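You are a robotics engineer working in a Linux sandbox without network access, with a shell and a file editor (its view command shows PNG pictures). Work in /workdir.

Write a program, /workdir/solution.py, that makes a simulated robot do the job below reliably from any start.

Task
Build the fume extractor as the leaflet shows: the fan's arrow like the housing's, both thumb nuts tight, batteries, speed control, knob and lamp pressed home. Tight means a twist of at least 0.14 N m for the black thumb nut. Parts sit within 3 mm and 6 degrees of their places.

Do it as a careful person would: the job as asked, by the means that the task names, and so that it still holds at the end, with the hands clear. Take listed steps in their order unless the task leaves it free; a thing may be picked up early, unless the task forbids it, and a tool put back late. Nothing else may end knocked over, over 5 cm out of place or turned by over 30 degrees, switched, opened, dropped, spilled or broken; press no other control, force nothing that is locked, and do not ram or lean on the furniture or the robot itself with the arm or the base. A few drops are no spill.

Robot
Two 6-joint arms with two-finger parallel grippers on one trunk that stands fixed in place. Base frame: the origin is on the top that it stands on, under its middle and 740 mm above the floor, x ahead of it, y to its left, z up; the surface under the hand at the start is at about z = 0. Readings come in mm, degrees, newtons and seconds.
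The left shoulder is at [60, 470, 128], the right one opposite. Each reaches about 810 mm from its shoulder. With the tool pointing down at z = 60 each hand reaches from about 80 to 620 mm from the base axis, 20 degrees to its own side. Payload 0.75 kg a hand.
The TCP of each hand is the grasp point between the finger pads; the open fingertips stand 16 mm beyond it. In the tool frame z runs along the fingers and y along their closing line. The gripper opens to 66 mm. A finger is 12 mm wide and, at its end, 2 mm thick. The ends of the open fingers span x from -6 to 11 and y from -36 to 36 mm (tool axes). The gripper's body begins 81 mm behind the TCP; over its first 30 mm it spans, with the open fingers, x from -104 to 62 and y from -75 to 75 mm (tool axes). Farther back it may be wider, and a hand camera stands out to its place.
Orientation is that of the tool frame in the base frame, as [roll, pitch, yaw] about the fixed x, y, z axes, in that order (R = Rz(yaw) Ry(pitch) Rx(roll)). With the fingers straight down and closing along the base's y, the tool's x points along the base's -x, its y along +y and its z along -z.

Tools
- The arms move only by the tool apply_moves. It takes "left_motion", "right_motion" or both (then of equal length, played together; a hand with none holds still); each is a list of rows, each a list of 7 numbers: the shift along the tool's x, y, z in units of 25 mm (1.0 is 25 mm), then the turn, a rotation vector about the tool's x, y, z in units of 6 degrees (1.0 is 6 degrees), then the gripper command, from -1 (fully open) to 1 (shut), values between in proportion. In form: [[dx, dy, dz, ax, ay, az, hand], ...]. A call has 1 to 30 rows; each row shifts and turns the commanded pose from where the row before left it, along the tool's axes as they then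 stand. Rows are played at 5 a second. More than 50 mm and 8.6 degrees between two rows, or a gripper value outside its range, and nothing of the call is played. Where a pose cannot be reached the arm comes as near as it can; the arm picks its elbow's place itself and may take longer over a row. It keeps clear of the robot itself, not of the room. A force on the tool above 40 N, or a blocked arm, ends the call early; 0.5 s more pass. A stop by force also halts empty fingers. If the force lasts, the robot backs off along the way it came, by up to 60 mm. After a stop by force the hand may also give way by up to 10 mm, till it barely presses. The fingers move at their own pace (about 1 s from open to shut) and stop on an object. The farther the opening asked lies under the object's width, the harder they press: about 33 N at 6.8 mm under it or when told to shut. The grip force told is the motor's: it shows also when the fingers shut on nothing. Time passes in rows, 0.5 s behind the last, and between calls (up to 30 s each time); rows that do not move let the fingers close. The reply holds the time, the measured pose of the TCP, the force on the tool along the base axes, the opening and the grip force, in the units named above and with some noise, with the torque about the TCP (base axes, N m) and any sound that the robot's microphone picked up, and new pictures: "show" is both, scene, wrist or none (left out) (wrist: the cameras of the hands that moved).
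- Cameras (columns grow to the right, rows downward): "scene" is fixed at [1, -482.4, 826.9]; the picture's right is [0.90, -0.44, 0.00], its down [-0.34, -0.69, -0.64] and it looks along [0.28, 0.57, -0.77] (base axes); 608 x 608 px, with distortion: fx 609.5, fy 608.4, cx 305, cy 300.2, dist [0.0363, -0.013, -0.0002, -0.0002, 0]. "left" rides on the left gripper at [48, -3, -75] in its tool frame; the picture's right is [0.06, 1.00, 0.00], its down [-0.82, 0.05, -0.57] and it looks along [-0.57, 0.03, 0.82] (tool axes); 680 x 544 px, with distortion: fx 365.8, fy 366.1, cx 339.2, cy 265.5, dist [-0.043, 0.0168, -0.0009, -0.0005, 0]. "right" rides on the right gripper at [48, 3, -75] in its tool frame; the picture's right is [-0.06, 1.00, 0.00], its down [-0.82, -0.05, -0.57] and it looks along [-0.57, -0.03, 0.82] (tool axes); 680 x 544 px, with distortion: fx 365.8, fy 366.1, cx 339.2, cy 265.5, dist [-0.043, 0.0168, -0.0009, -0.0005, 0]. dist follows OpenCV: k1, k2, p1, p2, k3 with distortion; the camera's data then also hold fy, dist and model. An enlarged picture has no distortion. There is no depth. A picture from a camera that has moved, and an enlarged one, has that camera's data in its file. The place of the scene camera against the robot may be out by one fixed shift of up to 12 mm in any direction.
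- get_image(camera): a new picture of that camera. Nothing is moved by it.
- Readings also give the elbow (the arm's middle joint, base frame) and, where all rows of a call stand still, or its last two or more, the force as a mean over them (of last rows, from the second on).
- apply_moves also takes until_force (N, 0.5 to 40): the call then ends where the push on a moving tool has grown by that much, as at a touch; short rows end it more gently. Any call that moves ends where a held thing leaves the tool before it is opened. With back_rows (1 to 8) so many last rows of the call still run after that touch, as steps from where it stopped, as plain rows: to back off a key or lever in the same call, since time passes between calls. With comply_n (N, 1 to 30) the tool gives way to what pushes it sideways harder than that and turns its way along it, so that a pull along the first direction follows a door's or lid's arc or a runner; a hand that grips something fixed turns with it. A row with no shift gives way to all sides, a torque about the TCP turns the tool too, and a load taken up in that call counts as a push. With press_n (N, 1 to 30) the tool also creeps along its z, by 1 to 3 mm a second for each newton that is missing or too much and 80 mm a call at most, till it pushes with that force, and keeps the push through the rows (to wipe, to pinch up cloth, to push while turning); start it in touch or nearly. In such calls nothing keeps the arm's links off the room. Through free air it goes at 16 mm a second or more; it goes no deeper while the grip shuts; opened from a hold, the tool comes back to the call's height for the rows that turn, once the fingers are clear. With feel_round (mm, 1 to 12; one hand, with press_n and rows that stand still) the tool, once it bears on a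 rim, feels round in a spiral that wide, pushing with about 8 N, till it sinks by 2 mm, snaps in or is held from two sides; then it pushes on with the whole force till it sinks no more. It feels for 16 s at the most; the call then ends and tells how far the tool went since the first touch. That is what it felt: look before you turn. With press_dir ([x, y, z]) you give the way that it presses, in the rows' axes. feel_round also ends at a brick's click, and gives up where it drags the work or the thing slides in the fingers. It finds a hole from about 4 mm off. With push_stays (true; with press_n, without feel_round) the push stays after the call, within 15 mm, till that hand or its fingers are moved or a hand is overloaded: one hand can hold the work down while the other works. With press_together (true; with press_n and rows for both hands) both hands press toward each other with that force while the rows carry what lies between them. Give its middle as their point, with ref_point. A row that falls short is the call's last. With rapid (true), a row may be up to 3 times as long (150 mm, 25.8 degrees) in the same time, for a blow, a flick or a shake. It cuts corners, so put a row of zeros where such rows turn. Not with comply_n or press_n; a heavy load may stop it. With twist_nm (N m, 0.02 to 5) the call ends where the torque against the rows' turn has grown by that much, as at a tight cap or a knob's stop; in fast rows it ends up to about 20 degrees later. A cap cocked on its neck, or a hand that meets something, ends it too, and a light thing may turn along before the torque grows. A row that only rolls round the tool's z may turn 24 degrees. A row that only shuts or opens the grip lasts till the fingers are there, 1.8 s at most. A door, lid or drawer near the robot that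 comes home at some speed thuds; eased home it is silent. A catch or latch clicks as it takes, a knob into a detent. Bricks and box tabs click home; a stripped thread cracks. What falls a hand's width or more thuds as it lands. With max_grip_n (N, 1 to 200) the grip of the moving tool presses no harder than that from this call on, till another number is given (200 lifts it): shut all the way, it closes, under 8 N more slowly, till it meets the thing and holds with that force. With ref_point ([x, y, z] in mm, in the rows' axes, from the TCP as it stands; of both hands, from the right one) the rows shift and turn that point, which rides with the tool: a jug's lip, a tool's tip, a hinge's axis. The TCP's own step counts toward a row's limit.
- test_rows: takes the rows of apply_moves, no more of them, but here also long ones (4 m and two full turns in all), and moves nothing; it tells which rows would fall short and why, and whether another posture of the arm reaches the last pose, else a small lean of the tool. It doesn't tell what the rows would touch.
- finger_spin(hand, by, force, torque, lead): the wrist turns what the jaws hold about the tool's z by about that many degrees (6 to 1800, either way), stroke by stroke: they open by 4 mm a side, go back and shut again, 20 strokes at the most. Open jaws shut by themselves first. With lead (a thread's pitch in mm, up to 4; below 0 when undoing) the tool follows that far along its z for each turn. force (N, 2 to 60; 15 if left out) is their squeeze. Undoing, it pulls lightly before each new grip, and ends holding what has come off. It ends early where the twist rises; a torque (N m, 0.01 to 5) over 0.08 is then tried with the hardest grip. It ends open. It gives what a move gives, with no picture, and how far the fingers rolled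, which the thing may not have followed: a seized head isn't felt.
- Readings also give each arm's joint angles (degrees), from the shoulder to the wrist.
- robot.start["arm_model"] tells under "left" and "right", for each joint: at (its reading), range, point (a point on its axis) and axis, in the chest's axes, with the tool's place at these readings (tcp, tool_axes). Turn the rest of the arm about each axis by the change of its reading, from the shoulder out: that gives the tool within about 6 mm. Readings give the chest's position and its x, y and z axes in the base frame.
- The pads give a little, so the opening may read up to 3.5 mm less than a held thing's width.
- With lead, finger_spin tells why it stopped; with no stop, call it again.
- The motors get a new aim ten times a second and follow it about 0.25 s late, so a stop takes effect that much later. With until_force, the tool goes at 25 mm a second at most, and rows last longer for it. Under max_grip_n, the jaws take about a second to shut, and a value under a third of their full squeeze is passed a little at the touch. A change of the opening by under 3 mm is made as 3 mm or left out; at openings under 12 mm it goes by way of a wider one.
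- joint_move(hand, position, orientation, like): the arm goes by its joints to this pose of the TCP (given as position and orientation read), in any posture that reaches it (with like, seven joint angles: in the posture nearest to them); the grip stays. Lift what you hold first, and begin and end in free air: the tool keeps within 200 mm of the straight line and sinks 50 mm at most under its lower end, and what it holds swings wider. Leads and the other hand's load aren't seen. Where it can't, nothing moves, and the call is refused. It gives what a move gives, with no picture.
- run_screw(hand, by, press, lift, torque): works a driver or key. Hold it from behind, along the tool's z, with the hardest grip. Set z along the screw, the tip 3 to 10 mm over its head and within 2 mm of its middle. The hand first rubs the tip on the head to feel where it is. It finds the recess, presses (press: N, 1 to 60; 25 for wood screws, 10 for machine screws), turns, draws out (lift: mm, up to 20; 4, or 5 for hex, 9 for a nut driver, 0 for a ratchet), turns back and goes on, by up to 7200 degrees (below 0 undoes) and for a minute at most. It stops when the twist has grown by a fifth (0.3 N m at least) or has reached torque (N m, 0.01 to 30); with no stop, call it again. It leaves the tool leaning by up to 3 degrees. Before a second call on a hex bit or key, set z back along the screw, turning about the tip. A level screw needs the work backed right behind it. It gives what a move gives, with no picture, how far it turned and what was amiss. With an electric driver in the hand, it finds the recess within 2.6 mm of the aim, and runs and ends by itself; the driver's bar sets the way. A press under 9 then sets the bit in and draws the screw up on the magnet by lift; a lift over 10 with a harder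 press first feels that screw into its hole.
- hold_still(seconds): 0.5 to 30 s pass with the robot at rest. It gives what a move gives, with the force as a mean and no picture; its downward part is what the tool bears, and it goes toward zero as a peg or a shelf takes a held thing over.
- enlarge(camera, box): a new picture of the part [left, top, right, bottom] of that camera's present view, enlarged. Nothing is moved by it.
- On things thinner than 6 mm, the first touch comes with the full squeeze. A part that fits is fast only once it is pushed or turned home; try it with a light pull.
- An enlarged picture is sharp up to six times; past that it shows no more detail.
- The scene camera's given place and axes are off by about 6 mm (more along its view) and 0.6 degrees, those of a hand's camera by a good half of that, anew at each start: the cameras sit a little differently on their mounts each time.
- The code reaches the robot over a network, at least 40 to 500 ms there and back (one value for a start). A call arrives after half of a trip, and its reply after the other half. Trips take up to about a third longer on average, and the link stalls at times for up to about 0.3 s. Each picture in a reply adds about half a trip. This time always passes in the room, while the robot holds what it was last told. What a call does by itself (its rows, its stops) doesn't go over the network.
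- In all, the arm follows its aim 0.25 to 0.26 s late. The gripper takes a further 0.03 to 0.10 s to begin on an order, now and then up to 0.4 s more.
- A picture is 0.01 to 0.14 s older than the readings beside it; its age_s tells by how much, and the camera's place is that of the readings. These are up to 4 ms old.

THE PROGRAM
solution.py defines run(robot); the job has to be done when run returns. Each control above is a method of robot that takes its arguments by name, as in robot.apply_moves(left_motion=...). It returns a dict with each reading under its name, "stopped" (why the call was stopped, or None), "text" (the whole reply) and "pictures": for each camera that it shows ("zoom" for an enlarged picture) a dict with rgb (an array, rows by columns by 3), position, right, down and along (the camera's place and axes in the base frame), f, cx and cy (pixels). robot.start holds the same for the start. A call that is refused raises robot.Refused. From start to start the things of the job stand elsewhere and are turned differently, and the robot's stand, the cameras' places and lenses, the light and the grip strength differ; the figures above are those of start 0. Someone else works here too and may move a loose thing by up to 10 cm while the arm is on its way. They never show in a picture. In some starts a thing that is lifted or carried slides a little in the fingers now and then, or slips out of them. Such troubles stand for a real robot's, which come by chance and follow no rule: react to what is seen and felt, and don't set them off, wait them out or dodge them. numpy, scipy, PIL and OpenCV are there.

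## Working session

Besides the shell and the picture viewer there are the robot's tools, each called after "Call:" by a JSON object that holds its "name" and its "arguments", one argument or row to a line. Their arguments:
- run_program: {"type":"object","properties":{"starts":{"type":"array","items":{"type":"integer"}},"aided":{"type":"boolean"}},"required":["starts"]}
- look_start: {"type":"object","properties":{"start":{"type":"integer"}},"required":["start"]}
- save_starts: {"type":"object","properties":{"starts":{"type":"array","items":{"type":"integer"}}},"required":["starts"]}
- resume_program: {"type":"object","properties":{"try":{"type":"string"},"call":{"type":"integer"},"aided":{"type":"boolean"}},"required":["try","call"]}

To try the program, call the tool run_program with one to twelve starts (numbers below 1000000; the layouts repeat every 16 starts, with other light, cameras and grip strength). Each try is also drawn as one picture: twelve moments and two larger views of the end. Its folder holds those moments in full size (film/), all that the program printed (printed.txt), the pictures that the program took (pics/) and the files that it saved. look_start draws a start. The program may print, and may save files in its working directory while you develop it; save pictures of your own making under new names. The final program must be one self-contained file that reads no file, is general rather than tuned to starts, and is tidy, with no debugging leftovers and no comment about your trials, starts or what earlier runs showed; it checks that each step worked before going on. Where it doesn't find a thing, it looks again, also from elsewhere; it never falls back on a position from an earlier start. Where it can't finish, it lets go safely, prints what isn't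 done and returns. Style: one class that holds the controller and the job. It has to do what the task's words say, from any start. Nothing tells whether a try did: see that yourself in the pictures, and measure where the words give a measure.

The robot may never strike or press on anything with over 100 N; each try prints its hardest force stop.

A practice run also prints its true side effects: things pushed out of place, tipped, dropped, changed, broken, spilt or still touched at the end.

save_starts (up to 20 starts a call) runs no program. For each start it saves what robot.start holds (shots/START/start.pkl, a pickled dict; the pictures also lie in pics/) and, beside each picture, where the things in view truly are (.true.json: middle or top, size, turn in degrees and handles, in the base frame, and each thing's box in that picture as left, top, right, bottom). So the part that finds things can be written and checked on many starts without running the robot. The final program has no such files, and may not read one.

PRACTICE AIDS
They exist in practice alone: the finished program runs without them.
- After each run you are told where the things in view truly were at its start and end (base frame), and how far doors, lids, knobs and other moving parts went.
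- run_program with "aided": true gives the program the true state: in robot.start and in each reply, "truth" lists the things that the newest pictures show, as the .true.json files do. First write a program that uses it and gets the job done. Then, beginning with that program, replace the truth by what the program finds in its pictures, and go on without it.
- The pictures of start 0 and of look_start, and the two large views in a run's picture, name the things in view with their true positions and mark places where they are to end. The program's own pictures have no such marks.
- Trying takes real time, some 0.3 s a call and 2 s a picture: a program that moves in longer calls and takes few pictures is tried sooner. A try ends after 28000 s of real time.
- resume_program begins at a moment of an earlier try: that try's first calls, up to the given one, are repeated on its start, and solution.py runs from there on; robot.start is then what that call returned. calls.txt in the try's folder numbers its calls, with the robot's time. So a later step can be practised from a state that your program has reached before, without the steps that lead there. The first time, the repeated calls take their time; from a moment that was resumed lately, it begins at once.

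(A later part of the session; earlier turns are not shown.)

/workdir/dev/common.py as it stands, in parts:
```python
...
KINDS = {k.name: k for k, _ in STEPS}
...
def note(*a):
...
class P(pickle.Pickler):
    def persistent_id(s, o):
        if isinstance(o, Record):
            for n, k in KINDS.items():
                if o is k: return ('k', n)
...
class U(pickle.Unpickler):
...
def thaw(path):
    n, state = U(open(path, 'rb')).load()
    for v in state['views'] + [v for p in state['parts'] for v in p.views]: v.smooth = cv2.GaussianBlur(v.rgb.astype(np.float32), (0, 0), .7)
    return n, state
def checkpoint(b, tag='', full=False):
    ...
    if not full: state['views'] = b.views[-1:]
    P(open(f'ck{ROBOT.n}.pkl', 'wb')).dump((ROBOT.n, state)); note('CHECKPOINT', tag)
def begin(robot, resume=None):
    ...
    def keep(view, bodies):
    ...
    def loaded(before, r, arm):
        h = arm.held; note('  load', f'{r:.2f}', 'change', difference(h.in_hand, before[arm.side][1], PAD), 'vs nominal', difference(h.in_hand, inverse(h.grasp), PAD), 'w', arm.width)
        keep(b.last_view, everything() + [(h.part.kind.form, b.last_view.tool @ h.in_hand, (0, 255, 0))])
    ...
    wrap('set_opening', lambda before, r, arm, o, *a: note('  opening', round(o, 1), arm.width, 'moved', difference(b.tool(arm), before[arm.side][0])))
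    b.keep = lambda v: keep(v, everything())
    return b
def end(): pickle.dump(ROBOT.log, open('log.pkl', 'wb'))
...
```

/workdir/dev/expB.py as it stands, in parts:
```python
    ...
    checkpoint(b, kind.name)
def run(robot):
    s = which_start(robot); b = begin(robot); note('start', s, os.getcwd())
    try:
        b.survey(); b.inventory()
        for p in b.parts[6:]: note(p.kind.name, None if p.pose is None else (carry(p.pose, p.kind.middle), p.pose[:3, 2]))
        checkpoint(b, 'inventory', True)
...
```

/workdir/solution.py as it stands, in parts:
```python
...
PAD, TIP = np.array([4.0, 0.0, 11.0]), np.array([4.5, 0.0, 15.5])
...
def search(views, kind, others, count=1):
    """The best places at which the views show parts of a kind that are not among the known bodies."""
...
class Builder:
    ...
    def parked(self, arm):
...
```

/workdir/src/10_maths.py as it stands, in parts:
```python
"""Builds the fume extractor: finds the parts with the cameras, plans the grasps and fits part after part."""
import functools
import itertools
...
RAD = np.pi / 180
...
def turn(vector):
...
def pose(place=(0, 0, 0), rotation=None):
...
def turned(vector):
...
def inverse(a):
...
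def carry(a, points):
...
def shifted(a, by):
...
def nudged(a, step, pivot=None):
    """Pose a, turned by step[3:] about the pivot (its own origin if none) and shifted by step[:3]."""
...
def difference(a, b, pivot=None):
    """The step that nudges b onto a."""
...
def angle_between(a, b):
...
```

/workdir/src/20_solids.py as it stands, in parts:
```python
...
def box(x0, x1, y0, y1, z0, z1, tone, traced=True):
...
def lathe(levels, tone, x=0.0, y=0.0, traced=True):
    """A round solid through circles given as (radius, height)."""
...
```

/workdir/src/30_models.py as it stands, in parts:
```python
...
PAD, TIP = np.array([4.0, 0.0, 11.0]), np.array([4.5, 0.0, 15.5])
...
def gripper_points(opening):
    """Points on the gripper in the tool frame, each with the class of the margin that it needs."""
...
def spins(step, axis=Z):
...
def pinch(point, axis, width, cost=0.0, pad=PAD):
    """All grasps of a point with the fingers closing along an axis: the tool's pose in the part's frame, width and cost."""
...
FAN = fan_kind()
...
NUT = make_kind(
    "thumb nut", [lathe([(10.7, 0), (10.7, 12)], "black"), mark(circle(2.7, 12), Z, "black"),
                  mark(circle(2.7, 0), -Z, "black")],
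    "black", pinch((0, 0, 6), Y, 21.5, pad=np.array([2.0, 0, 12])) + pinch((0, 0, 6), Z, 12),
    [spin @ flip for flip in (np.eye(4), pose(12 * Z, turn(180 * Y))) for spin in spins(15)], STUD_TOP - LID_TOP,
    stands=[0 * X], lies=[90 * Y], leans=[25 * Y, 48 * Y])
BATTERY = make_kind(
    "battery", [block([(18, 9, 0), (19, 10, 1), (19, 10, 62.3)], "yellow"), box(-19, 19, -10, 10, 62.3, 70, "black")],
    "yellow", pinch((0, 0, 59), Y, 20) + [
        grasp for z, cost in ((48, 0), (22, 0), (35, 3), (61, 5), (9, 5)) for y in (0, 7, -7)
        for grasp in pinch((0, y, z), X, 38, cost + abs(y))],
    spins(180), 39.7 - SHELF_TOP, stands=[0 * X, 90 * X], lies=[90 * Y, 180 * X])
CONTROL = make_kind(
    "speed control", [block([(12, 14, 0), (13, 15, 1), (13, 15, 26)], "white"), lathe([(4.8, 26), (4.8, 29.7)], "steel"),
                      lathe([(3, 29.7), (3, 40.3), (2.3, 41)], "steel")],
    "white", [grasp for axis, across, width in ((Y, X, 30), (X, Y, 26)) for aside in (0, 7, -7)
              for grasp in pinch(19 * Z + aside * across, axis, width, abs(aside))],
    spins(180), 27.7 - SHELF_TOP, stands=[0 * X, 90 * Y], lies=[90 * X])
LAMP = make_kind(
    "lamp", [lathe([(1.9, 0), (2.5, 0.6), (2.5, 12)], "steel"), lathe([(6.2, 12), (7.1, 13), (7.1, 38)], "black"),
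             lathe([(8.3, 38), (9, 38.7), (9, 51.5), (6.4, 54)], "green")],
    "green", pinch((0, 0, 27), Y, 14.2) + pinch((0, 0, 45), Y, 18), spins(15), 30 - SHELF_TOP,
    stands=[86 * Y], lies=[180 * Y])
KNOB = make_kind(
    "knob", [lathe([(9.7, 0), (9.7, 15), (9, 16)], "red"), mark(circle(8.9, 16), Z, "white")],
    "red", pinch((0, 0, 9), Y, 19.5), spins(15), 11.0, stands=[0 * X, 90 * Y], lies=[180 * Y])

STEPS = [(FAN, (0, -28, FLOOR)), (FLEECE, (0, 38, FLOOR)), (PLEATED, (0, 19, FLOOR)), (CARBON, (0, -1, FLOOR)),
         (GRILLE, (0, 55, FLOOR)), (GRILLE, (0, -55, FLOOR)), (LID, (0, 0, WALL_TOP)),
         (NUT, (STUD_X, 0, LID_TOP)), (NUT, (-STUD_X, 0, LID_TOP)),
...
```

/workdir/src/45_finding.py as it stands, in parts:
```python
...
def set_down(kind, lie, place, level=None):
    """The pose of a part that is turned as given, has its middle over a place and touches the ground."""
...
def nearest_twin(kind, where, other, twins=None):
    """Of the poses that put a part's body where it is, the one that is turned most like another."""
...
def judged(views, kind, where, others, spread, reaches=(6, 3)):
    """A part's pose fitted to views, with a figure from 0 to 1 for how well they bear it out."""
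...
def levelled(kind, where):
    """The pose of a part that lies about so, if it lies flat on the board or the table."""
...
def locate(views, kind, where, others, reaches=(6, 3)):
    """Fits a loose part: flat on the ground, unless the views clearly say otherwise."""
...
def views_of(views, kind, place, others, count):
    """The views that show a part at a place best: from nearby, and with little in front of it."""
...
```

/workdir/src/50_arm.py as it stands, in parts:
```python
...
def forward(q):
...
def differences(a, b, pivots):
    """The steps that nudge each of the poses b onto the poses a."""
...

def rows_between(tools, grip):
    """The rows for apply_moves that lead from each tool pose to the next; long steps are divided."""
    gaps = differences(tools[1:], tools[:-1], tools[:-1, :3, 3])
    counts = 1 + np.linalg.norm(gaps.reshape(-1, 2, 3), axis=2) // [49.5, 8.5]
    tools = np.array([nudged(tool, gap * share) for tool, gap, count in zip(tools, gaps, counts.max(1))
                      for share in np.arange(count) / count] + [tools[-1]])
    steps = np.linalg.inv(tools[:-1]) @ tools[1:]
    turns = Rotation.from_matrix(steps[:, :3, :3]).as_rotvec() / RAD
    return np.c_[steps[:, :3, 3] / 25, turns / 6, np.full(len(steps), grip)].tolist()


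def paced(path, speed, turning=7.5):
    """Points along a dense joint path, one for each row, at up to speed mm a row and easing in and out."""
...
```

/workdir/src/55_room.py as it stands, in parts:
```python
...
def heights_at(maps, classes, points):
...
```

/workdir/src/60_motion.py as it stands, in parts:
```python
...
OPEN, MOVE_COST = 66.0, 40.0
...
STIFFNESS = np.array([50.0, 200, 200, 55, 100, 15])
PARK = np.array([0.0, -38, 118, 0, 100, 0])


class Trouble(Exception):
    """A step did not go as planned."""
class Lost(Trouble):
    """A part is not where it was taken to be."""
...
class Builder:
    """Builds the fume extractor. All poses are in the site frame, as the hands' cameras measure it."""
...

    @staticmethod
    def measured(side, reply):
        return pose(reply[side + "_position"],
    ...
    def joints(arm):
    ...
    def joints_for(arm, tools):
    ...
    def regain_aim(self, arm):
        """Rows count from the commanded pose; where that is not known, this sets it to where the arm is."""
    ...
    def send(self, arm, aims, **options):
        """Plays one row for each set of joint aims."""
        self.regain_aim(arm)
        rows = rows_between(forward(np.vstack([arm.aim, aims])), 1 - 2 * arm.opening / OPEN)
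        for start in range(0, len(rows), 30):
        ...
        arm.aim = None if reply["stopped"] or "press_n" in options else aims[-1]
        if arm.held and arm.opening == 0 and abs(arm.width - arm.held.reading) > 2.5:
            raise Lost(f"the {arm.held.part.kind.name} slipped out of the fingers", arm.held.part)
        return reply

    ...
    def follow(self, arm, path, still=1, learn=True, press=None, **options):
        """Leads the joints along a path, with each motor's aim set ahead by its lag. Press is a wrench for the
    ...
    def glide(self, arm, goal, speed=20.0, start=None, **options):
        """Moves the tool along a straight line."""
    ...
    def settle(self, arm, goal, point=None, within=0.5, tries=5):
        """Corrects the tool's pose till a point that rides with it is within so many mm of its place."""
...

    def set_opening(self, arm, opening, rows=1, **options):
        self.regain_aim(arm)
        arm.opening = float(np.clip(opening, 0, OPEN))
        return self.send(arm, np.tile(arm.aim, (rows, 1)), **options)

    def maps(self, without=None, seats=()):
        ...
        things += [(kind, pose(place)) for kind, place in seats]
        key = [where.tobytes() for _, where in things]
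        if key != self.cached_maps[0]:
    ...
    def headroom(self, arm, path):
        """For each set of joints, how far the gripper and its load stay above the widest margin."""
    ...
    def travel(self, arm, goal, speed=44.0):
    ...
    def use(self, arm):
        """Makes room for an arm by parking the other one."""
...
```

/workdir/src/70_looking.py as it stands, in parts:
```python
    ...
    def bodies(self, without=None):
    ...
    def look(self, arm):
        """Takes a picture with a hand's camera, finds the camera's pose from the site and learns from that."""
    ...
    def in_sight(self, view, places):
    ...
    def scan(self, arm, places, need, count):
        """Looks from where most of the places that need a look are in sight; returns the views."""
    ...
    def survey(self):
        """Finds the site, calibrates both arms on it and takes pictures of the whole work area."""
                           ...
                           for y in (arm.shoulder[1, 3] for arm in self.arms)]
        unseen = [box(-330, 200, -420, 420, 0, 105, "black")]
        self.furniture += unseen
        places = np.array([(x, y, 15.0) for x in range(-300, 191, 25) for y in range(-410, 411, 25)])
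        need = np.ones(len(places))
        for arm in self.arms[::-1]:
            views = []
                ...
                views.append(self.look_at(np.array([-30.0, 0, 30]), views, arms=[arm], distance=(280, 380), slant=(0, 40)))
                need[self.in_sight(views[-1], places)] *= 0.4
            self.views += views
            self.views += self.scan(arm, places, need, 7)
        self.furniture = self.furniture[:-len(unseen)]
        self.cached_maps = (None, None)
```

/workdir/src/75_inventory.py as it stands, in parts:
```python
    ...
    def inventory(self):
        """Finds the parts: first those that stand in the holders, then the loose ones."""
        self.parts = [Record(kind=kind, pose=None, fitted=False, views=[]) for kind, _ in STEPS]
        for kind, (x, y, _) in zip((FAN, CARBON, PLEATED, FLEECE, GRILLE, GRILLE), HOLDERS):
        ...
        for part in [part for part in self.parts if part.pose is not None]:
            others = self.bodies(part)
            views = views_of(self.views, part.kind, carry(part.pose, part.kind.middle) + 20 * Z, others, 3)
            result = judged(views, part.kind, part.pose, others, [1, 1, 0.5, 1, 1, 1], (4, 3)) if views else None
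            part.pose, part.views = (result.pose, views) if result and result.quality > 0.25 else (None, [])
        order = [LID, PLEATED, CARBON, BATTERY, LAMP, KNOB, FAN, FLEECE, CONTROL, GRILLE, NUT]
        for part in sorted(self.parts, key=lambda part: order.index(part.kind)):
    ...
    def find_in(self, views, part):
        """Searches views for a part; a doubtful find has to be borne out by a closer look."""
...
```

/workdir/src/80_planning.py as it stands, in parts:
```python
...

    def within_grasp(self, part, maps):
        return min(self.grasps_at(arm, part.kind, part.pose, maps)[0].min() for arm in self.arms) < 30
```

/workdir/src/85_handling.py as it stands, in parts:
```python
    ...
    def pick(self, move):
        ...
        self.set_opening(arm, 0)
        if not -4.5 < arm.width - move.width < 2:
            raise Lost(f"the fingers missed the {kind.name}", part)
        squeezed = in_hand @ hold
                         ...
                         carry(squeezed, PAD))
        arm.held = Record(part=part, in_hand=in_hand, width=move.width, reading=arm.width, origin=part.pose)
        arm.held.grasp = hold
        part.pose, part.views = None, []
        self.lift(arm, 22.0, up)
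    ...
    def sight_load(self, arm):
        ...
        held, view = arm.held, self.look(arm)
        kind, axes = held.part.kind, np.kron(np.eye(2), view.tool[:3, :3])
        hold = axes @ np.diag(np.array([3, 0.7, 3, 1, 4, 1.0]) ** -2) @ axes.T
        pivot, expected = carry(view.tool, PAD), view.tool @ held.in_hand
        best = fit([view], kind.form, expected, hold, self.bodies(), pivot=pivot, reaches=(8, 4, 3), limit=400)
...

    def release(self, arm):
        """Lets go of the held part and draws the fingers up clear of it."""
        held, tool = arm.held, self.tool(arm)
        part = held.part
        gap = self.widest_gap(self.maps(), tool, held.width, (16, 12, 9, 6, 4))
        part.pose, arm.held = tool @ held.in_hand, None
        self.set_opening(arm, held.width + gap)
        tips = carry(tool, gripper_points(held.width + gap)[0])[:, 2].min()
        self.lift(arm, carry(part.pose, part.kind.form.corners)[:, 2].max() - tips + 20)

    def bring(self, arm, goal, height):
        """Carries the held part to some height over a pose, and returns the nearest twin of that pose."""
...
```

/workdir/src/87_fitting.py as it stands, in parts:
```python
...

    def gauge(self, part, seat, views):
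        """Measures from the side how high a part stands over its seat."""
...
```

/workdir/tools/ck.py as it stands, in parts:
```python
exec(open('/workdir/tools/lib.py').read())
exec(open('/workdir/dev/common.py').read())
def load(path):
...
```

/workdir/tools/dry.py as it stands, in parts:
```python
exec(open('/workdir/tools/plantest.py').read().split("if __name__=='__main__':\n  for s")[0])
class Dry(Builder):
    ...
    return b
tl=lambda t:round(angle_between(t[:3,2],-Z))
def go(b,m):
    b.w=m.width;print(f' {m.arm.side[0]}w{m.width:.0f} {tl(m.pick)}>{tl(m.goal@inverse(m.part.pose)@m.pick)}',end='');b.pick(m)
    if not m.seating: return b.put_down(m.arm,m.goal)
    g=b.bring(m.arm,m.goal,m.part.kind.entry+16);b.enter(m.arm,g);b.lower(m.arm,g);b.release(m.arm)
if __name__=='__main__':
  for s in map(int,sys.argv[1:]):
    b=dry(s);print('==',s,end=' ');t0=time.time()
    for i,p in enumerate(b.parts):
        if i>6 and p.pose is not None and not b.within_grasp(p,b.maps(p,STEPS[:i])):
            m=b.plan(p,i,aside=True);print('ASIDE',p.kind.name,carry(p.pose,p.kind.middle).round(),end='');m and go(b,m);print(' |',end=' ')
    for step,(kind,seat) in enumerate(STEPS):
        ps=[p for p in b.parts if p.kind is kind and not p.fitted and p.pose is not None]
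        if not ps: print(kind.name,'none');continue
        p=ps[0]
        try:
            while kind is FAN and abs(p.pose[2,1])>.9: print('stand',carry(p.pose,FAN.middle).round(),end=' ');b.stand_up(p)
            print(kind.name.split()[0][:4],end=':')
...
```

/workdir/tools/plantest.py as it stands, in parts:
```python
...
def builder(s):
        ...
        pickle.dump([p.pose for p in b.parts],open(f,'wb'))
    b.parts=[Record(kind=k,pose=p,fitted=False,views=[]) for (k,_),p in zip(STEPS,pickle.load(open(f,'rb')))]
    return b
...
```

```bash
cd /workdir; python3 - <<'E'
import sys; sys.path.insert(0,'/workdir/tools')
from ed import *
sub('src/30_models.py','lathe([(10.7, 0), (10.7, 12)], "black")','lathe([(10.5, 0), (10.5, 12)], "black")')
sub('src/30_models.py','pinch((0, 0, 6), Y, 21.5, pad','pinch((0, 0, 6), Y, 21, pad')
sub('src/30_models.py','''              for grasp in pinch(19 * Z + aside * across, axis, width, abs(aside))],
''','''              for grasp in pinch(19 * Z + aside * across, axis, width, abs(aside))] + [
        grasp for angle in (0, 45, 90, 135) for grasp in pinch(36.5 * Z, turn(angle * Z) @ X, 6, 4)],
''')
sub('src/30_models.py','''
STEPS = [''','''
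PUSH_FITS = [BATTERY, CONTROL, LAMP, KNOB]
STEPS = [''')
method('src/50_arm.py','rows_between','''
def rows_between(tools, grip):
    """The rows for apply_moves that lead from each tool pose to the next; long steps are divided."""
    gaps = differences(tools[1:], tools[:-1], tools[:-1, :3, 3])
    rolling = np.abs(tools[1:, :3, 2:] - tools[:-1, :3, 2:]).max((1, 2)) < 1e-9
    counts = 1 + np.linalg.norm(gaps.reshape(-1, 2, 3), axis=2) // np.where(rolling[:, None], [49.5, 23.5], [49.5, 8.5])
    tools = np.array([nudged(tool, gap * share) for tool, gap, count in zip(tools, gaps, counts.max(1))
                      for share in np.arange(count) / count] + [tools[-1]])
    steps = np.linalg.inv(tools[:-1]) @ tools[1:]
    turns = Rotation.from_matrix(steps[:, :3, :3]).as_rotvec() / RAD
    return np.c_[steps[:, :3, 3] / 25, turns / 6, np.full(len(steps), grip)].round(7).tolist()
''')
sub('src/60_motion.py','''        if arm.held and arm.opening == 0 and abs(arm.width - arm.held.reading) > 2.5:
            raise Lost(f"the {arm.held.part.kind.name} slipped out of the fingers", arm.held.part)
''','''        if arm.held and (arm.width < max(arm.held.width - 5, 1.5) or "left the tool" in (reply["stopped"] or "")):
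            part = self.give_up_load(arm)
            raise Lost(f"the {part.kind.name} slipped out of the fingers", part)
''')
sub('src/60_motion.py','''    @staticmethod
    def lag(''','''    def give_up_load(self, arm):
        part = arm.held.part
        part.pose, arm.held = self.tool(arm) @ arm.held.in_hand, None
        return part

    @staticmethod
    def lag(''')
sub('src/60_motion.py','''    def set_opening(self, arm, opening, rows=1, **options):
        self.regain_aim(arm)
        arm.opening = float(np.clip(opening, 0, OPEN))
        return self.send(arm, np.tile(arm.aim, (rows, 1)), **options)
''','''    def roll(self, arm, angle, pace=23.0, **options):
        """Turns the last joint alone to an angle."""
        self.regain_aim(arm)
        count = 1 + int(abs(angle - arm.aim[5]) / pace)
        return self.send(arm, np.linspace(arm.aim, np.r_[arm.aim[:5], angle], count + 1)[1:], **options)

    def set_opening(self, arm, opening, **options):
        self.regain_aim(arm)
        arm.opening = float(np.clip(opening, 0, OPEN))
        return self.send(arm, arm.aim[None], **options)
''')
sub('src/60_motion.py','key = [where.tobytes() for _, where in things]','key = [len(self.furniture)] + [where.tobytes() for _, where in things]')
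sub('src/70_looking.py','''        self.furniture = self.furniture[:-len(unseen)]
        self.cached_maps = (None, None)
''','''        self.furniture.pop()
''')
sub('src/70_looking.py','''        unseen = [box(-330, 200, -420, 420, 0, 105, "black")]
        self.furniture += unseen
        places = np.array([(x, y, 15.0) for x in range(-300, 191, 25) for y in range(-410, 411, 25)])
        need = np.ones(len(places))
''','''        self.furniture.append(UNSEEN)
        need = np.ones(len(WORK_AREA))
''')
sub('src/70_looking.py','need[self.in_sight(views[-1], places)] *= 0.4','need[self.in_sight(views[-1], WORK_AREA)] *= 0.4')
sub('src/70_looking.py','self.scan(arm, places, need, 7)','self.scan(arm, WORK_AREA, need, 7)')
sub('src/60_motion.py','''PARK = np.array([0.0, -38, 118, 0, 100, 0])
''','''PARK = np.array([0.0, -38, 118, 0, 100, 0])
WORK_AREA = np.array([(x, y, 15.0) for x in range(-300, 191, 25) for y in range(-410, 411, 25)])
UNSEEN = box(-330, 200, -420, 420, 0, 105, "black")
''')
method('src/75_inventory.py','recover','''
    def recover(self, part, seat):
        """Looks for a part around the place where it was last known, then farther and farther from there."""
        place = np.zeros(3) if part.pose is None else carry(part.pose, part.kind.middle)
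        hints, part.pose, views = [seat, *part.history[-1:]], None, []
        self.furniture.append(UNSEEN)
        try:
            for radius in (110, 110, 250, 900, 900):
                need = 1.0 * (np.linalg.norm((WORK_AREA - place)[:, :2], axis=1) < radius)
                for arm in sorted(self.arms, key=lambda arm: np.linalg.norm(arm.shoulder[:3, 3] - place)):
                    fresh = self.scan(arm, WORK_AREA, need, 3 if radius < 200 else 6)
                    views += fresh
                    if fresh and (any(self.find_at(views, part, hint) for hint in hints) or self.find_in(views, part)):
                        return
        finally:
            self.furniture.pop()
        raise Trouble(f"the {part.kind.name} can't be found")

    def find_at(self, views, part, where):
        """Tells whether views show a part at a pose that it is likely to have."""
        others = self.bodies(part)
        views = views_of(views, part.kind, carry(where, part.kind.middle) + 0.3 * part.kind.size * Z, others, 3)
        result = judged(views, part.kind, where, others, [1, 1, 1, 1, 1, 1], (4, 3)) if views else None
        part.pose, part.views = (result.pose, views) if result and result.quality > 0.3 else (None, [])
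        return part.pose is not None
''')
sub('src/75_inventory.py','''            others = self.bodies(part)
            views = views_of(self.views, part.kind, carry(part.pose, part.kind.middle) + 20 * Z, others, 3)
            result = judged(views, part.kind, part.pose, others, [1, 1, 0.5, 1, 1, 1], (4, 3)) if views else None
            part.pose, part.views = (result.pose, views) if result and result.quality > 0.25 else (None, [])
''','''            self.find_at(self.views, part, part.pose)
''')
sub('src/75_inventory.py','result.quality > 0.3 else (None, [])','result.quality > 0.25 else (None, [])')
sub('src/75_inventory.py','fitted=False, views=[])','fitted=False, views=[], history=[])')
sub('src/85_handling.py','''        if not -4.5 < arm.width - move.width < 2:
''','''        if not max(move.width - 4.5, 1.5) < arm.width < move.width + 2:
''')
sub('src/85_handling.py','''        arm.held = Record(part=part, in_hand=in_hand, width=move.width, reading=arm.width, origin=part.pose)
        arm.held.grasp = hold
''','''        arm.held = Record(part=part, in_hand=in_hand, width=move.width)
        part.history.append(part.pose)
''')
method('src/85_handling.py','release','''
    def release(self, arm):
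        """Lets go of the held part and draws the fingers up clear of it."""
        kind, tool = arm.held.part.kind, self.tool(arm)
        width = np.ptp(kind.form.corners @ arm.held.in_hand[1, :3]) if kind.round else arm.held.width
        opening = width + self.widest_gap(self.maps(), tool, width, (16, 12, 9, 6, 4))
        part = self.give_up_load(arm)
        self.set_opening(arm, opening)
        tips = carry(tool, gripper_points(round(opening))[0])[:, 2].min()
        self.lift(arm, carry(part.pose, kind.form.corners)[:, 2].max() - tips + 20)
''')
sub('src/85_handling.py','''        kind, axes = held.part.kind, np.kron(np.eye(2), view.tool[:3, :3])
        hold = axes @ np.diag(np.array([3, 0.7, 3, 1, 4, 1.0]) ** -2) @ axes.T
''','''        kind, axes = held.part.kind, np.kron(np.eye(2), view.tool[:3, :3])
        hold = axes @ np.diag(np.array([3, 0.7, 3, 1, 4, 1.0]) ** -2) @ axes.T + np.diag([1.0, 1, 0, 0, 0, 0])
''')
open('src/86_sliding.py','a').write('''
    def shove(self, part):
        """Slides a part that can't be grasped where it lies to a place nearby where it can."""
        kind, maps, middle = part.kind, self.maps(part), carry(part.pose, part.kind.middle)
        lie = levelled(kind, part.pose)
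        for distance, heading in itertools.product((25, 45, 70, 100), self.random.permutation(spins(30))):
            goal = set_down(kind, lie, middle + distance * heading[:3, 0])
            outline = carry(goal, kind.form.points)
            if (heights_at(maps, 1, outline).max() < outline[:, 2].min() + 1 and goal[2, 3] < lie[2, 3] + 1
                    and self.within_grasp(kind, goal, maps)):
                plan = self.slide_plan(part, goal, maps)
                if plan:
                    return self.slide(part, plan)
        raise Trouble(f"the {kind.name} lies where it can't be grasped")
''')
method('src/80_planning.py','within_grasp','''
    def within_grasp(self, kind, where, maps):
        return min(self.grasps_at(arm, kind, where, maps)[0].min() for arm in self.arms) < 30
''')
sub('src/87_fitting.py','''    def gauge(self''','''    def insert(self, arm, seat):
        """Puts the held part into its seat and lets go of it."""
        kind = arm.held.part.kind
        seat = self.bring(arm, seat, kind.entry + 16)
        self.heard.clear()
        self.enter(arm, seat)
        if kind is not NUT:
            self.lower(arm, seat)
        if kind in PUSH_FITS and not self.snapped():
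            self.press(arm, 14.0)
        self.relax(arm)
        self.release(arm)

    def snapped(self):
        return any("snap" in sound for sound in self.heard)

    def gauge(self''')
open('src/87_fitting.py','a').write('''
    def press_home(self, part, seat, height):
        """Presses on a part till it is down in its seat, where a push fit is heard to snap in."""
        snaps = part.kind in PUSH_FITS
        for _ in range(3):
            if height < 2 and (self.snapped() or not snaps):
                return
            self.press_down(part, 30.0 if snaps else 10.0)
            height = self.gauge(part, seat, [])
        if height > (2 if self.snapped() or not snaps else 0.8):
            raise Trouble(f"the {part.kind.name} does not go home")

    def tighten(self, part, seat):
        """Turns a nut down its stud stroke by stroke, till a fresh grip finds it tight from the start."""
        above = shifted(seat, 4 * Z) @ turned(180 * Y) @ pose(-TIP[2] * Z)
        plan = self.easiest(np.array([[above @ spin] for spin in spins(30)]), 31.0, self.maps(part))
        if not plan:
            raise Trouble("there is no room to turn the thumb nut")
        arm, stopped = self.use(plan.arm), False
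        tool = arm.shoulder @ forward(np.r_[self.joints_for(arm, above)[:5], -STROKE])
        arm.opening = 33.0
        self.travel(arm, self.within_reach(arm, shifted(tool, 24 * Z)))
        self.look(arm)
        self.settle(arm, shifted(tool, 18 * Z), within=1.2, tries=3)
        self.glide(arm, tool, 6.0)
        for _ in range(14):
            self.settle(arm, tool, carry(tool, TIP), within=1.1, tries=3)
            self.set_opening(arm, 0, max_grip_n=TURNING_GRIP)
            if abs(arm.width - 20.5) > 2.5:
                raise Lost("the thumb nut is not on its stud", part)
            self.follow(arm, self.joints(arm)[None], still=0, press=[np.r_[-3 * Z, 0, 0, 0]])
            stopped = self.roll(arm, -STROKE + 40 if stopped else STROKE, 2.0 if stopped else 23.0,
                                twist_nm=TWIST)["stopped"]
            tight = stopped and arm.read[5] < -STROKE + 35
            self.relax(arm)
            self.set_opening(arm, 33.0, max_grip_n=200)
            if tight:
                break
            self.roll(arm, -STROKE)
        self.lift(arm, 30.0)
        if not tight or self.gauge(part, seat, []) > 1.5:
            raise Trouble("the thumb nut is not tight")
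''')
sub('src/60_motion.py','''PARK = ''','''STROKE, TURNING_GRIP, TWIST = 160.0, 22.0, 0.22
PARK = ''')
open('src/90_job.py','w').write('''
    # ------------------------------------------------------------ the job

    @staticmethod
    def in_guides(part, seat):
        miss = difference(nearest_twin(part.kind, part.pose, seat), seat)
        return np.linalg.norm(miss[:2]) < 4 and -4 < miss[2] < part.kind.entry - 2 and np.linalg.norm(miss[3:]) < 10

    def carry_out(self, move):
        """Picks a part up and seats it or sets it down; returns a view of the result."""
        self.pick(move)
        (self.insert if move.seating else self.put_down)(move.arm, move.goal)
        return self.look(move.arm)

    def advance(self, step, whim):
        """Does the next thing that a step of the leaflet needs; tells whether the step is done."""
        kind, seat = STEPS[step][0], pose(STEPS[step][1])
        parts = [part for part in self.parts if part.kind is kind and not part.fitted]
        if all(part.pose is None for part in parts):
            self.recover(parts[0], seat)
        parts, views = [part for part in parts if part.pose is not None], []
        if kind is FAN and abs(parts[0].pose[2, 1]) > 0.8:
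            self.stand_up(parts[0])
            return False
        if kind is FAN and not parts[0].history:
            self.read_arrow(parts[0])
        part = next((part for part in parts if self.in_guides(part, seat)), None)
        if part is None:
            move = min(filter(None, (self.plan(part, step, whim) for part in parts)), key=lambda m: m.cost, default=None)
            if move is None:
                self.shove(parts[0])
                return False
            part, views = move.part, [self.carry_out(move)]
            if not move.seating:
                self.confirm(part, views)
                return False
        height = self.gauge(part, seat, views)
        if kind is NUT:
            self.tighten(part, seat)
        else:
            self.press_home(part, seat, height)
        part.fitted = True
        return True

    def confirm(self, part, views):
        """Measures where a part has come to rest that was set down."""
        result = locate(views, part.kind, levelled(part.kind, part.pose), self.bodies(part), (10, 6, 3))
        if result.quality > 0.38:
            part.pose, part.views = nearest_twin(part.kind, result.pose, part.pose, part.kind.lookalikes), views
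        elif not self.examine(part):
            raise Lost(f"the {part.kind.name} did not stay where it was put", part)

    def make_way(self, step, whim):
        """Moves a part aside that the parts fitted before it would put out of reach."""
        part = self.parts[step]
        if part.pose is None:
            self.recover(part, pose(STEPS[step][1]))
        if not self.within_grasp(part.kind, part.pose, self.maps(part, STEPS[:step])):
            move = self.plan(part, step, whim, aside=True)
            if move:
                self.confirm(part, [self.carry_out(move)])
        return True

    def back_off(self):
        """Puts back what is held, and opens and lifts a hand that is down among the things."""
        for arm in self.arms:
            if arm.held:
                self.relax(arm)
                self.lift(arm, 25.0)
                self.put_down(arm, arm.held.part.history[-1])
            elif self.headroom(arm, self.joints(arm)[None])[0] < 25:
                self.relax(arm)
                self.set_opening(arm, max(arm.opening, arm.width + 8), max_grip_n=200)
                self.lift(arm, 40.0)

    def persist(self, action, step, failures=8):
        """Repeats an action till it reports success; after a failure it backs off, finds what was lost and
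        varies its choices."""
        failed, lost, trouble = 0, None, None
        for _ in range(30):
            try:
                if trouble:
                    self.back_off()
                if lost:
                    self.recover(lost, pose(STEPS[step][1]))
                lost = trouble = None
                if action(step, 6.0 * failed):
                    return
            except (Trouble, self.robot.Refused) as error:
                failed, trouble, lost = failed + 1, error, getattr(error, "part", lost)
                print(f"{STEPS[step][0].name}: {error}")
                if failed == failures:
                    break
        raise Trouble(f"the {STEPS[step][0].name} could not be fitted")

    def withdraw(self):
        """Lets go and takes both hands well clear."""
        self.back_off()
        for arm in self.arms:
            arm.opening = OPEN
            self.travel(arm, PARK)

    def build(self):
        done = 0
        try:
            self.survey()
            self.inventory()
            for step in range(len(STEPS)):
                if STEPS[step][0] in (NUT, *PUSH_FITS):
                    with contextlib.suppress(Trouble):
                        self.persist(self.make_way, step, 3)
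            for step in range(len(STEPS)):
                self.persist(self.advance, step)
                done += 1
            print("The fume extractor is built.")
        except (Trouble, self.robot.Refused) as error:
            print(f"Stopped: {error}. Not done:", ", ".join(kind.name for kind, _ in STEPS[done:]))
        for _ in range(3):
            with contextlib.suppress(Trouble, self.robot.Refused):
                return self.withdraw()
''')
sub('src/10_maths.py','import functools','import contextlib\nimport functools')
open('src/99_end.py','w').write('''

def run(robot):
    Builder(robot).build()
''')
E
tail -3 src/80_planning.py; head -3 src/85_handling.py; grep -n "within_grasp" tools/*.py | cut -c1-160
```

```text
    def within_grasp(self, kind, where, maps):
        return min(self.grasps_at(arm, kind, where, maps)[0].min() for arm in self.arms) < 30

    # ------------------------------------------------------------ handling

tools/dry.py:29:        if i>6 and p.pose is not None and not b.within_grasp(p,b.maps(p,STEPS[:i])):
tools/plantest.py:22:            if step in (0,6) and i>6 and p.pose is not None and not b.within_grasp(p,b.maps(p,STEPS[:i])):
```

```bash
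cd /workdir; python3 - <<'E'
import sys; sys.path.insert(0,'/workdir/tools')
from ed import *
sub('tools/plantest.py','fitted=False,views=[])','fitted=False,views=[],history=[])')
s=open('tools/dry.py').read()
s=s[:s.index('tl=lambda')]+'''tl=lambda t:round(angle_between(t[:3,2],-Z))
if __name__=='__main__':
  for s in map(int,sys.argv[1:]):
    b=dry(s);print('==',s,end=' ');t0=time.time()
    b.robot=Record(Refused=KeyError);b.survey=b.inventory=lambda:0;b.gauge=lambda *a:0;b.snapped=lambda:True;b.confirm=b.read_arrow=lambda *a:0
    def pick(m,f=b.pick):
        b.w=m.width;print(f' {m.part.kind.name.split()[0][:4]}:{m.arm.side[0]}{m.width:.0f} {tl(m.pick)}>{tl(m.goal@inverse(m.part.pose)@m.pick)}',end='|'*int(m.seating));f(m)
    def tighten(p,seat,f=b.tighten):
        b.w=21;f(p,seat)
    def roll(arm,a,*r,**k): arm.read=np.full(6,-160.);return dict(stopped='x')
    def shove(p,f=b.shove): print(' SHOVE',end='');f(p)
    def home(p,seat,h):
        if p.kind in PUSH_FITS: b.press_down(p,30)
    b.pick=pick;b.tighten=tighten;b.roll=roll;b.shove=shove;b.press=lambda *a:0;b.press_home=home
    b.build()
    print(round(time.time()-t0),'s',round(b.rows/5),'sim')
'''
open('tools/dry.py','w').write(s)
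sub('src/75_inventory.py','hints, part.pose, views = [seat, *part.history[-1:]], None, []','hints, part.pose, views = [seat, shifted(seat, 5 * Z), *part.history[-1:]], None, []')
E
cat tools/lib.py | head -8; (python3 tools/dry.py 0 2 4 5 6 8 > /tmp/d1.txt 2>&1 &  python3 tools/dry.py 9 10 11 12 14 15 > /tmp/d2.txt 2>&1; wait); cat /tmp/d1.txt /tmp/d2.txt | cut -c1-700
```

```text
import sys,pickle,time,glob,os,json;sys.path.insert(0,'/workdir/tools')
from build import source
from mont import mont
exec(source('98'))
np.set_printoptions(precision=2,suppress=True,linewidth=220)
def fat(v):
    v.smooth=cv2.GaussianBlur(v.rgb.astype(np.float32),(0,0),.7);v.ground=None;return v
def aims(log,side):
== 0  fan:l25 7>7| flee:l22 1>0| plea:l22 0>0| carb:l22 8>7| gril:l22 0>0| gril:l22 15>15| lid:l14 0>0| thum:l21 22>0| thum:r21 0>0| batt:l38 30>60 batt:l20 7>7| batt:r38 0>0 batt:l38 45>45| spee:r30 6>3 spee:r6 52>37| lamp:r18 30>64| knob:r20 11>11|The fume extractor is built.
28 s 511 sim
== 2  batt:l38 0>0 fan:l25 7>8| flee:l22 1>0| plea:l22 0>0| carb:l22 7>8| gril:l22 0>0| gril:l22 15>15| lid:l14 8>7| thum:r21 0>0 thum:l21 0>0| thum:r21 0>0| batt:r38 37>53 batt:r20 8>7| batt:l38 38>52| spee:r30 45>42| lamp:r18 30>60| knob:r20 8>0 knob:r20 45>45|The fume extractor is built.
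28 s 554 sim
== 4  fan:l25 8>8| flee:l22 1>0| plea:l22 0>0| carb:l22 8>8| gril:l22 1>0| gril:l22 15>15| lid:l14 7>7| thum:r21 0>0 thum:l21 0>0| thum:r21 0>0| batt:r38 53>38 batt:r20 8>7| batt:l38 1>0 batt:l38 37>53| spee:r30 4>0 spee:r6 52>38| lamp:r14 41>49| knob:r20 11>11|The fume extractor is built.
34 s 570 sim
== 5  fan:l25 7>7| flee:l22 0>0| plea:l22 1>0| carb:l22 1>0| gril:l22 0>0| gril:l22 15>15| lid:l14 0>0| thum:r21 0>0 thum:l21 0>0| thum:r21 0>0| batt:r38 30>52 batt:r20 7>7| batt:l38 53>38| spee:r30 9>15 spee:r6 53>37| lamp:r14 4>0 lamp:r18 41>45| knob:l20 15>15|The fume extractor is built.
32 s 542 sim
== 6  fan:l25 12>12| flee:l22 2>0| plea:l22 0>0| carb:l22 8>7| gril:l22 1>0| gril:l22 14>15| lid:l14 0>0| thum:r21 0>0 thum:l21 0>0| thum:r21 0>0| batt:r38 0>0 batt:r38 37>53 batt:l20 7>7| batt:l38 0>0 batt:l38 37>53| spee:r30 53>34| lamp:r14 44>52| knob:r20 4>4|The fume extractor is built.
40 s 543 sim
== 8  fan:l25 12>12| flee:l22 0>0| plea:l22 0>0| carb:l22 7>8| gril:l22 0>0| gril:l22 15>15| lid:l14 0>0| thum:r21 0>0 thum:l21 0>0| thum:r21 0>0| batt:r38 30>60 LEE -14.0 travel batt:r20 7>7| batt:r38 0>0 batt:l38 37>53| spee:r6 30>57 spee:r6 7>8| lamp:r14 34>56| knob:r20 5>0 knob:r20 45>45|The fume extractor is built.
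40 s 582 sim
== 9  fan:l25 19>19| flee:l22 0>0| plea:l22 0>0| carb:l22 8>8| gril:l22 0>0| gril:l22 14>15| lid:l14 8>7| thum:r21 0>0 thum:l21 0>0| thum:r21 0>0| batt:r38 0>0 batt:r38 38>52 batt:l20 7>7| batt:l38 15>15 batt:l38 38>52| spee:r30 3>4 spee:r6 52>37| lamp:r18 47>45| knob:r20 11>11|The fume extractor is built.
36 s 560 sim
== 10  fan:l25 23>23 fan:l25 8>8| flee:l22 0>0| plea:l22 0>0| carb:l22 0>0| gril:l22 1>0| gril:l22 14>15| lid:l14 0>0| thum:r21 6>0 thum:l21 0>0| thum:r21 5>0| batt:r38 33>52 batt:r20 8>7| batt:r38 2>0 batt:l38 38>52| spee:r30 39>48 spee:l6 7>8| lamp:r14 37>52|lamp: there is no free way for the arm
 lamp:r18 33>60| knob:l20 4>4|The fume extractor is built.
34 s 585 sim
== 11  fan:l25 7>7| flee:l22 0>0| plea:l22 1>0| carb:l22 8>7| gril:l22 0>0| gril:l22 15>15| lid:l14 7>8| thum:r21 0>0 thum:l21 0>0| thum:r21 3>3 thum:r21 0>0| batt:r38 30>60 batt:r20 7>8| batt:l38 15>15 batt:l38 37>53| spee:l30 53>34| lamp:r18 30>64| knob:r20 4>4|The fume extractor is built.
30 s 549 sim
== 12  fan:l25 8>8| flee:l22 1>0| plea:l22 0>0| carb:l22 8>8| gril:l22 0>0| gril:l22 14>15| lid:l14 0>0| thum:r21 0>0 thum:l21 0>0| thum:r21 0>0| batt:r38 38>52 batt:r20 8>8| batt:l38 0>0 batt:l38 37>53| spee:r6 49>37| lamp:r18 48>42| knob:r20 4>4|The fume extractor is built.
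33 s 543 sim
== 14  fan:l25 19>19| flee:l22 0>0| plea:l22 0>0| carb:l22 7>8| gril:l22 0>0| gril:l22 15>15| lid:l14 0>0| thum:r21 0>0 thum:l21 0>0| thum:l21 15>15 thum:l21 0>0| batt:r38 38>53 batt:r20 7>7| batt:r38 0>0 batt:l38 37>53| spee:r6 45>42| lamp:r14 36>57| knob:r20 4>4|The fume extractor is built.
35 s 542 sim
== 15  fan:r25 18>18| flee:l22 8>7| plea:l22 15>15| carb:l22 16>15| gril:l22 7>7| gril:l22 30>30| lid:l14 15>15| thum:r21 0>0| thum:r21 0>0| batt:r38 0>0 batt:r38 37>53 batt:r20 8>8| batt:r38 8>8 batt:l38 38>52| spee:r6 14>4 spee:r30 48>42| lamp:r18 42>48| knob:r20 4>4|The fume extractor is built.
39 s 534 sim
```

```bash
cd /workdir; python3 - <<'E'
import sys; sys.path.insert(0,'/workdir/tools')
from ed import *
sub('dev/common.py',"""'vs nominal', difference(h.in_hand, inverse(h.grasp), PAD), 'w', arm.width)""","""'total', difference(h.in_hand, vars(h).setdefault('first', before[arm.side][1]), PAD), 'w', arm.width)""")
sub('dev/common.py',"""    b.keep = lambda v""","""    def spy(name, before=None, after=None):
        f = getattr(b, name)
        def g(*a, **k):
            if before: before(*a)
            try: r = f(*a, **k)
            except Exception as e:
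                if not getattr(e, 'told', 0): note('TROUBLE in', name, repr(e), [s.name for s in traceback.extract_tb(e.__traceback__) if s.name != 'g'][-4:]); e.told = 1
                raise
            if after: after(r, *a)
            return r
        setattr(b, name, g)
    def where(p): return None if p.pose is None else (carry(p.pose, p.kind.middle).round(1), p.pose[:3, 2])
    def inventoried(r):
        for p in b.parts: note('  have', p.kind.name, where(p))
        checkpoint(b, 'inventory', True)
    def gauged(r, part, seat, views):
        v = b.last_view; q = judged([v], part.kind, part.pose, b.bodies(part), [.1] * 6, (3,))
        note('GAUGE', part.kind.name, f'{r:.1f} q{q.quality:.2f}', difference(nearest_twin(part.kind, part.pose, seat), seat)); b.keep(v)
    def found(r, part, *a):
        note('FOUND', part.kind.name, where(part))
        for v in part.views[:1]: b.keep(v)
        checkpoint(b, 'found')
    def searched(r, views, part):
        if getattr(b, 'searching', 0): b.recent = views; checkpoint(b, f'search {part.kind.name} {r}'); b.recent = []
    spy('inventory', after=inventoried); spy('pick', tell); spy('gauge', after=gauged); spy('back_off', lambda: note('BACK OFF'))
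    spy('advance', after=lambda r, step, whim: checkpoint(b, f'DONE {step} {STEPS[step][0].name}' if r else f'in {step}')); spy('make_way'); spy('withdraw')
    spy('recover', lambda p, s: (note('RECOVER', p.kind.name, where(p)), setattr(b, 'searching', 1)), found); spy('find_in', after=searched)
    spy('find_at', after=lambda r, views, part, w: r and note('  at hint', part.kind.name, f'{judged(part.views, part.kind, part.pose, b.bodies(part), [.1] * 6, (3,)).quality:.2f}'))
    spy('confirm', after=lambda r, p, v: (note('  lies', where(p)), b.keep(v[0]))); spy('examine', after=lambda r, p, *a: (note('EXAMINE', p.kind.name, r, where(p)), b.keep(b.last_view)))
    spy('press_down', lambda p, f: note('PRESS DOWN', p.kind.name, f)); spy('stand_up', lambda p: note('STAND UP', where(p))); spy('shove', lambda p: note('SHOVE', where(p)))
    spy('roll', after=lambda r, arm, angle, *a: note('  roll to', angle, 'got', arm.read[5].round(1), 'at', carry(b.tool(arm), TIP[2] * Z), 'T', r[arm.side + '_torque'], 'F', arm.force, 'w', arm.width, r[arm.side + '_gripper_force']))
    b.keep = lambda v""")
sub('dev/common.py',"""        for n, k in KINDS.items():""","""        for n, k in KINDS.items():""")
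sub('dev/common.py',"""[v for p in state['parts'] for v in p.views]:""","""[v for p in state['parts'] for v in p.views] + state.get('recent', []):""")
sub('dev/common.py',"""    P(open(f'ck{ROBOT.n}.pkl', 'wb'))""","""    state.pop('last_view', 0)
    P(open(f'ck{ROBOT.n}.pkl', 'wb'))""")
open('dev/full.py','w').write('''
def run(robot):
    b = begin(robot); note('start', os.getcwd())
    persist = b.persist
    def go_on(action, step, *a):
        try: persist(action, step, *(a or (4,)))
        except Trouble as e:
            note('FAILED', step, e); print('FAILED', step, e)
            with contextlib.suppress(Trouble): b.back_off()
    b.persist = go_on
    if os.getcwd().endswith('start3'):
        f = b.tighten
        def over(part, seat):
            f(part, seat)
            if seat[0, 3] > 0: return
            arm = [a for a in b.arms if not b.parked(a)][0]
            above = shifted(seat, 4 * Z) @ turned(180 * Y) @ pose(-TIP[2] * Z); tool = arm.shoulder @ forward(np.r_[b.joints_for(arm, above)[:5], -STROKE])
            arm.opening = 33.0; b.travel(arm, b.within_reach(arm, shifted(tool, 24 * Z))); b.look(arm); b.settle(arm, shifted(tool, 18 * Z)); b.glide(arm, tool, 6.0); b.settle(arm, tool)
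            note('OVERTORQUE'); a = -STROKE
            for g in (8, 14, 22, 200):
                b.set_opening(arm, 0, max_grip_n=g)
                for d in (2, 2, 2, 15, 30): a += d; b.roll(arm, a, 3.0)
                b.relax(arm); b.set_opening(arm, 33.0)
            b.lift(arm, 30)
        b.tighten = over
    try: b.build()
    except Exception: note('CRASH', traceback.format_exc()); raise
    finally: note('END'); end()
''')
open('tools/sumry.py','w').write('''import sys,glob,re,os
for d in sorted(glob.glob(f'/workdir/runs/{sys.argv[1]}_start*'),key=lambda s:int(s.split('start')[-1])):
    if sys.argv[2:] and d.split('start')[-1] not in sys.argv[2:]: continue
    if not os.path.exists(d+'/notes.txt'): continue
    L=open(d+'/notes.txt').read().splitlines(); out=[]; G=[]
    for l in L:
        m=re.match(r'\\[(\\d+) (\\d+)s\\] (.*)',l)
        if not m: continue
        n,t,x=m.groups()
        if x.startswith('GAUGE'): w=re.search(r'GAUGE (\\w+)[a-z ]* (\\S+) q(\\S+)',x); G.append(f'{w[1][:3]}{w[2]}/{w[3][1:]}')
        elif x.startswith('PRESS DOWN'): G.append('P')
        elif 'heard' in x: G.append('!'+x.split('heard:')[1].strip().replace('snap',''))
        elif x.startswith(('TROUBLE','FAILED','CRASH','FOUND','SHOVE','RECOVER')) or 'STOP' in x and 'twist' not in x and 'torque' not in x and 'left the tool' not in x: out.append(f'   [{n}] '+re.sub(r'array|\\s+(?=\\s)','',x)[:170])
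    print(d.split('/')[-1],L[-1][:30],'done',sum('DONE' in l for l in L),'picks',sum('PLAN' in l for l in L),' '.join(G)); [print(o) for o in out]
''')
E
python3 tools/build.py dev/common.py dev/full.py; python3 -c "import ast;ast.parse(open('solution.py').read())"
```

```text
(no output)
```

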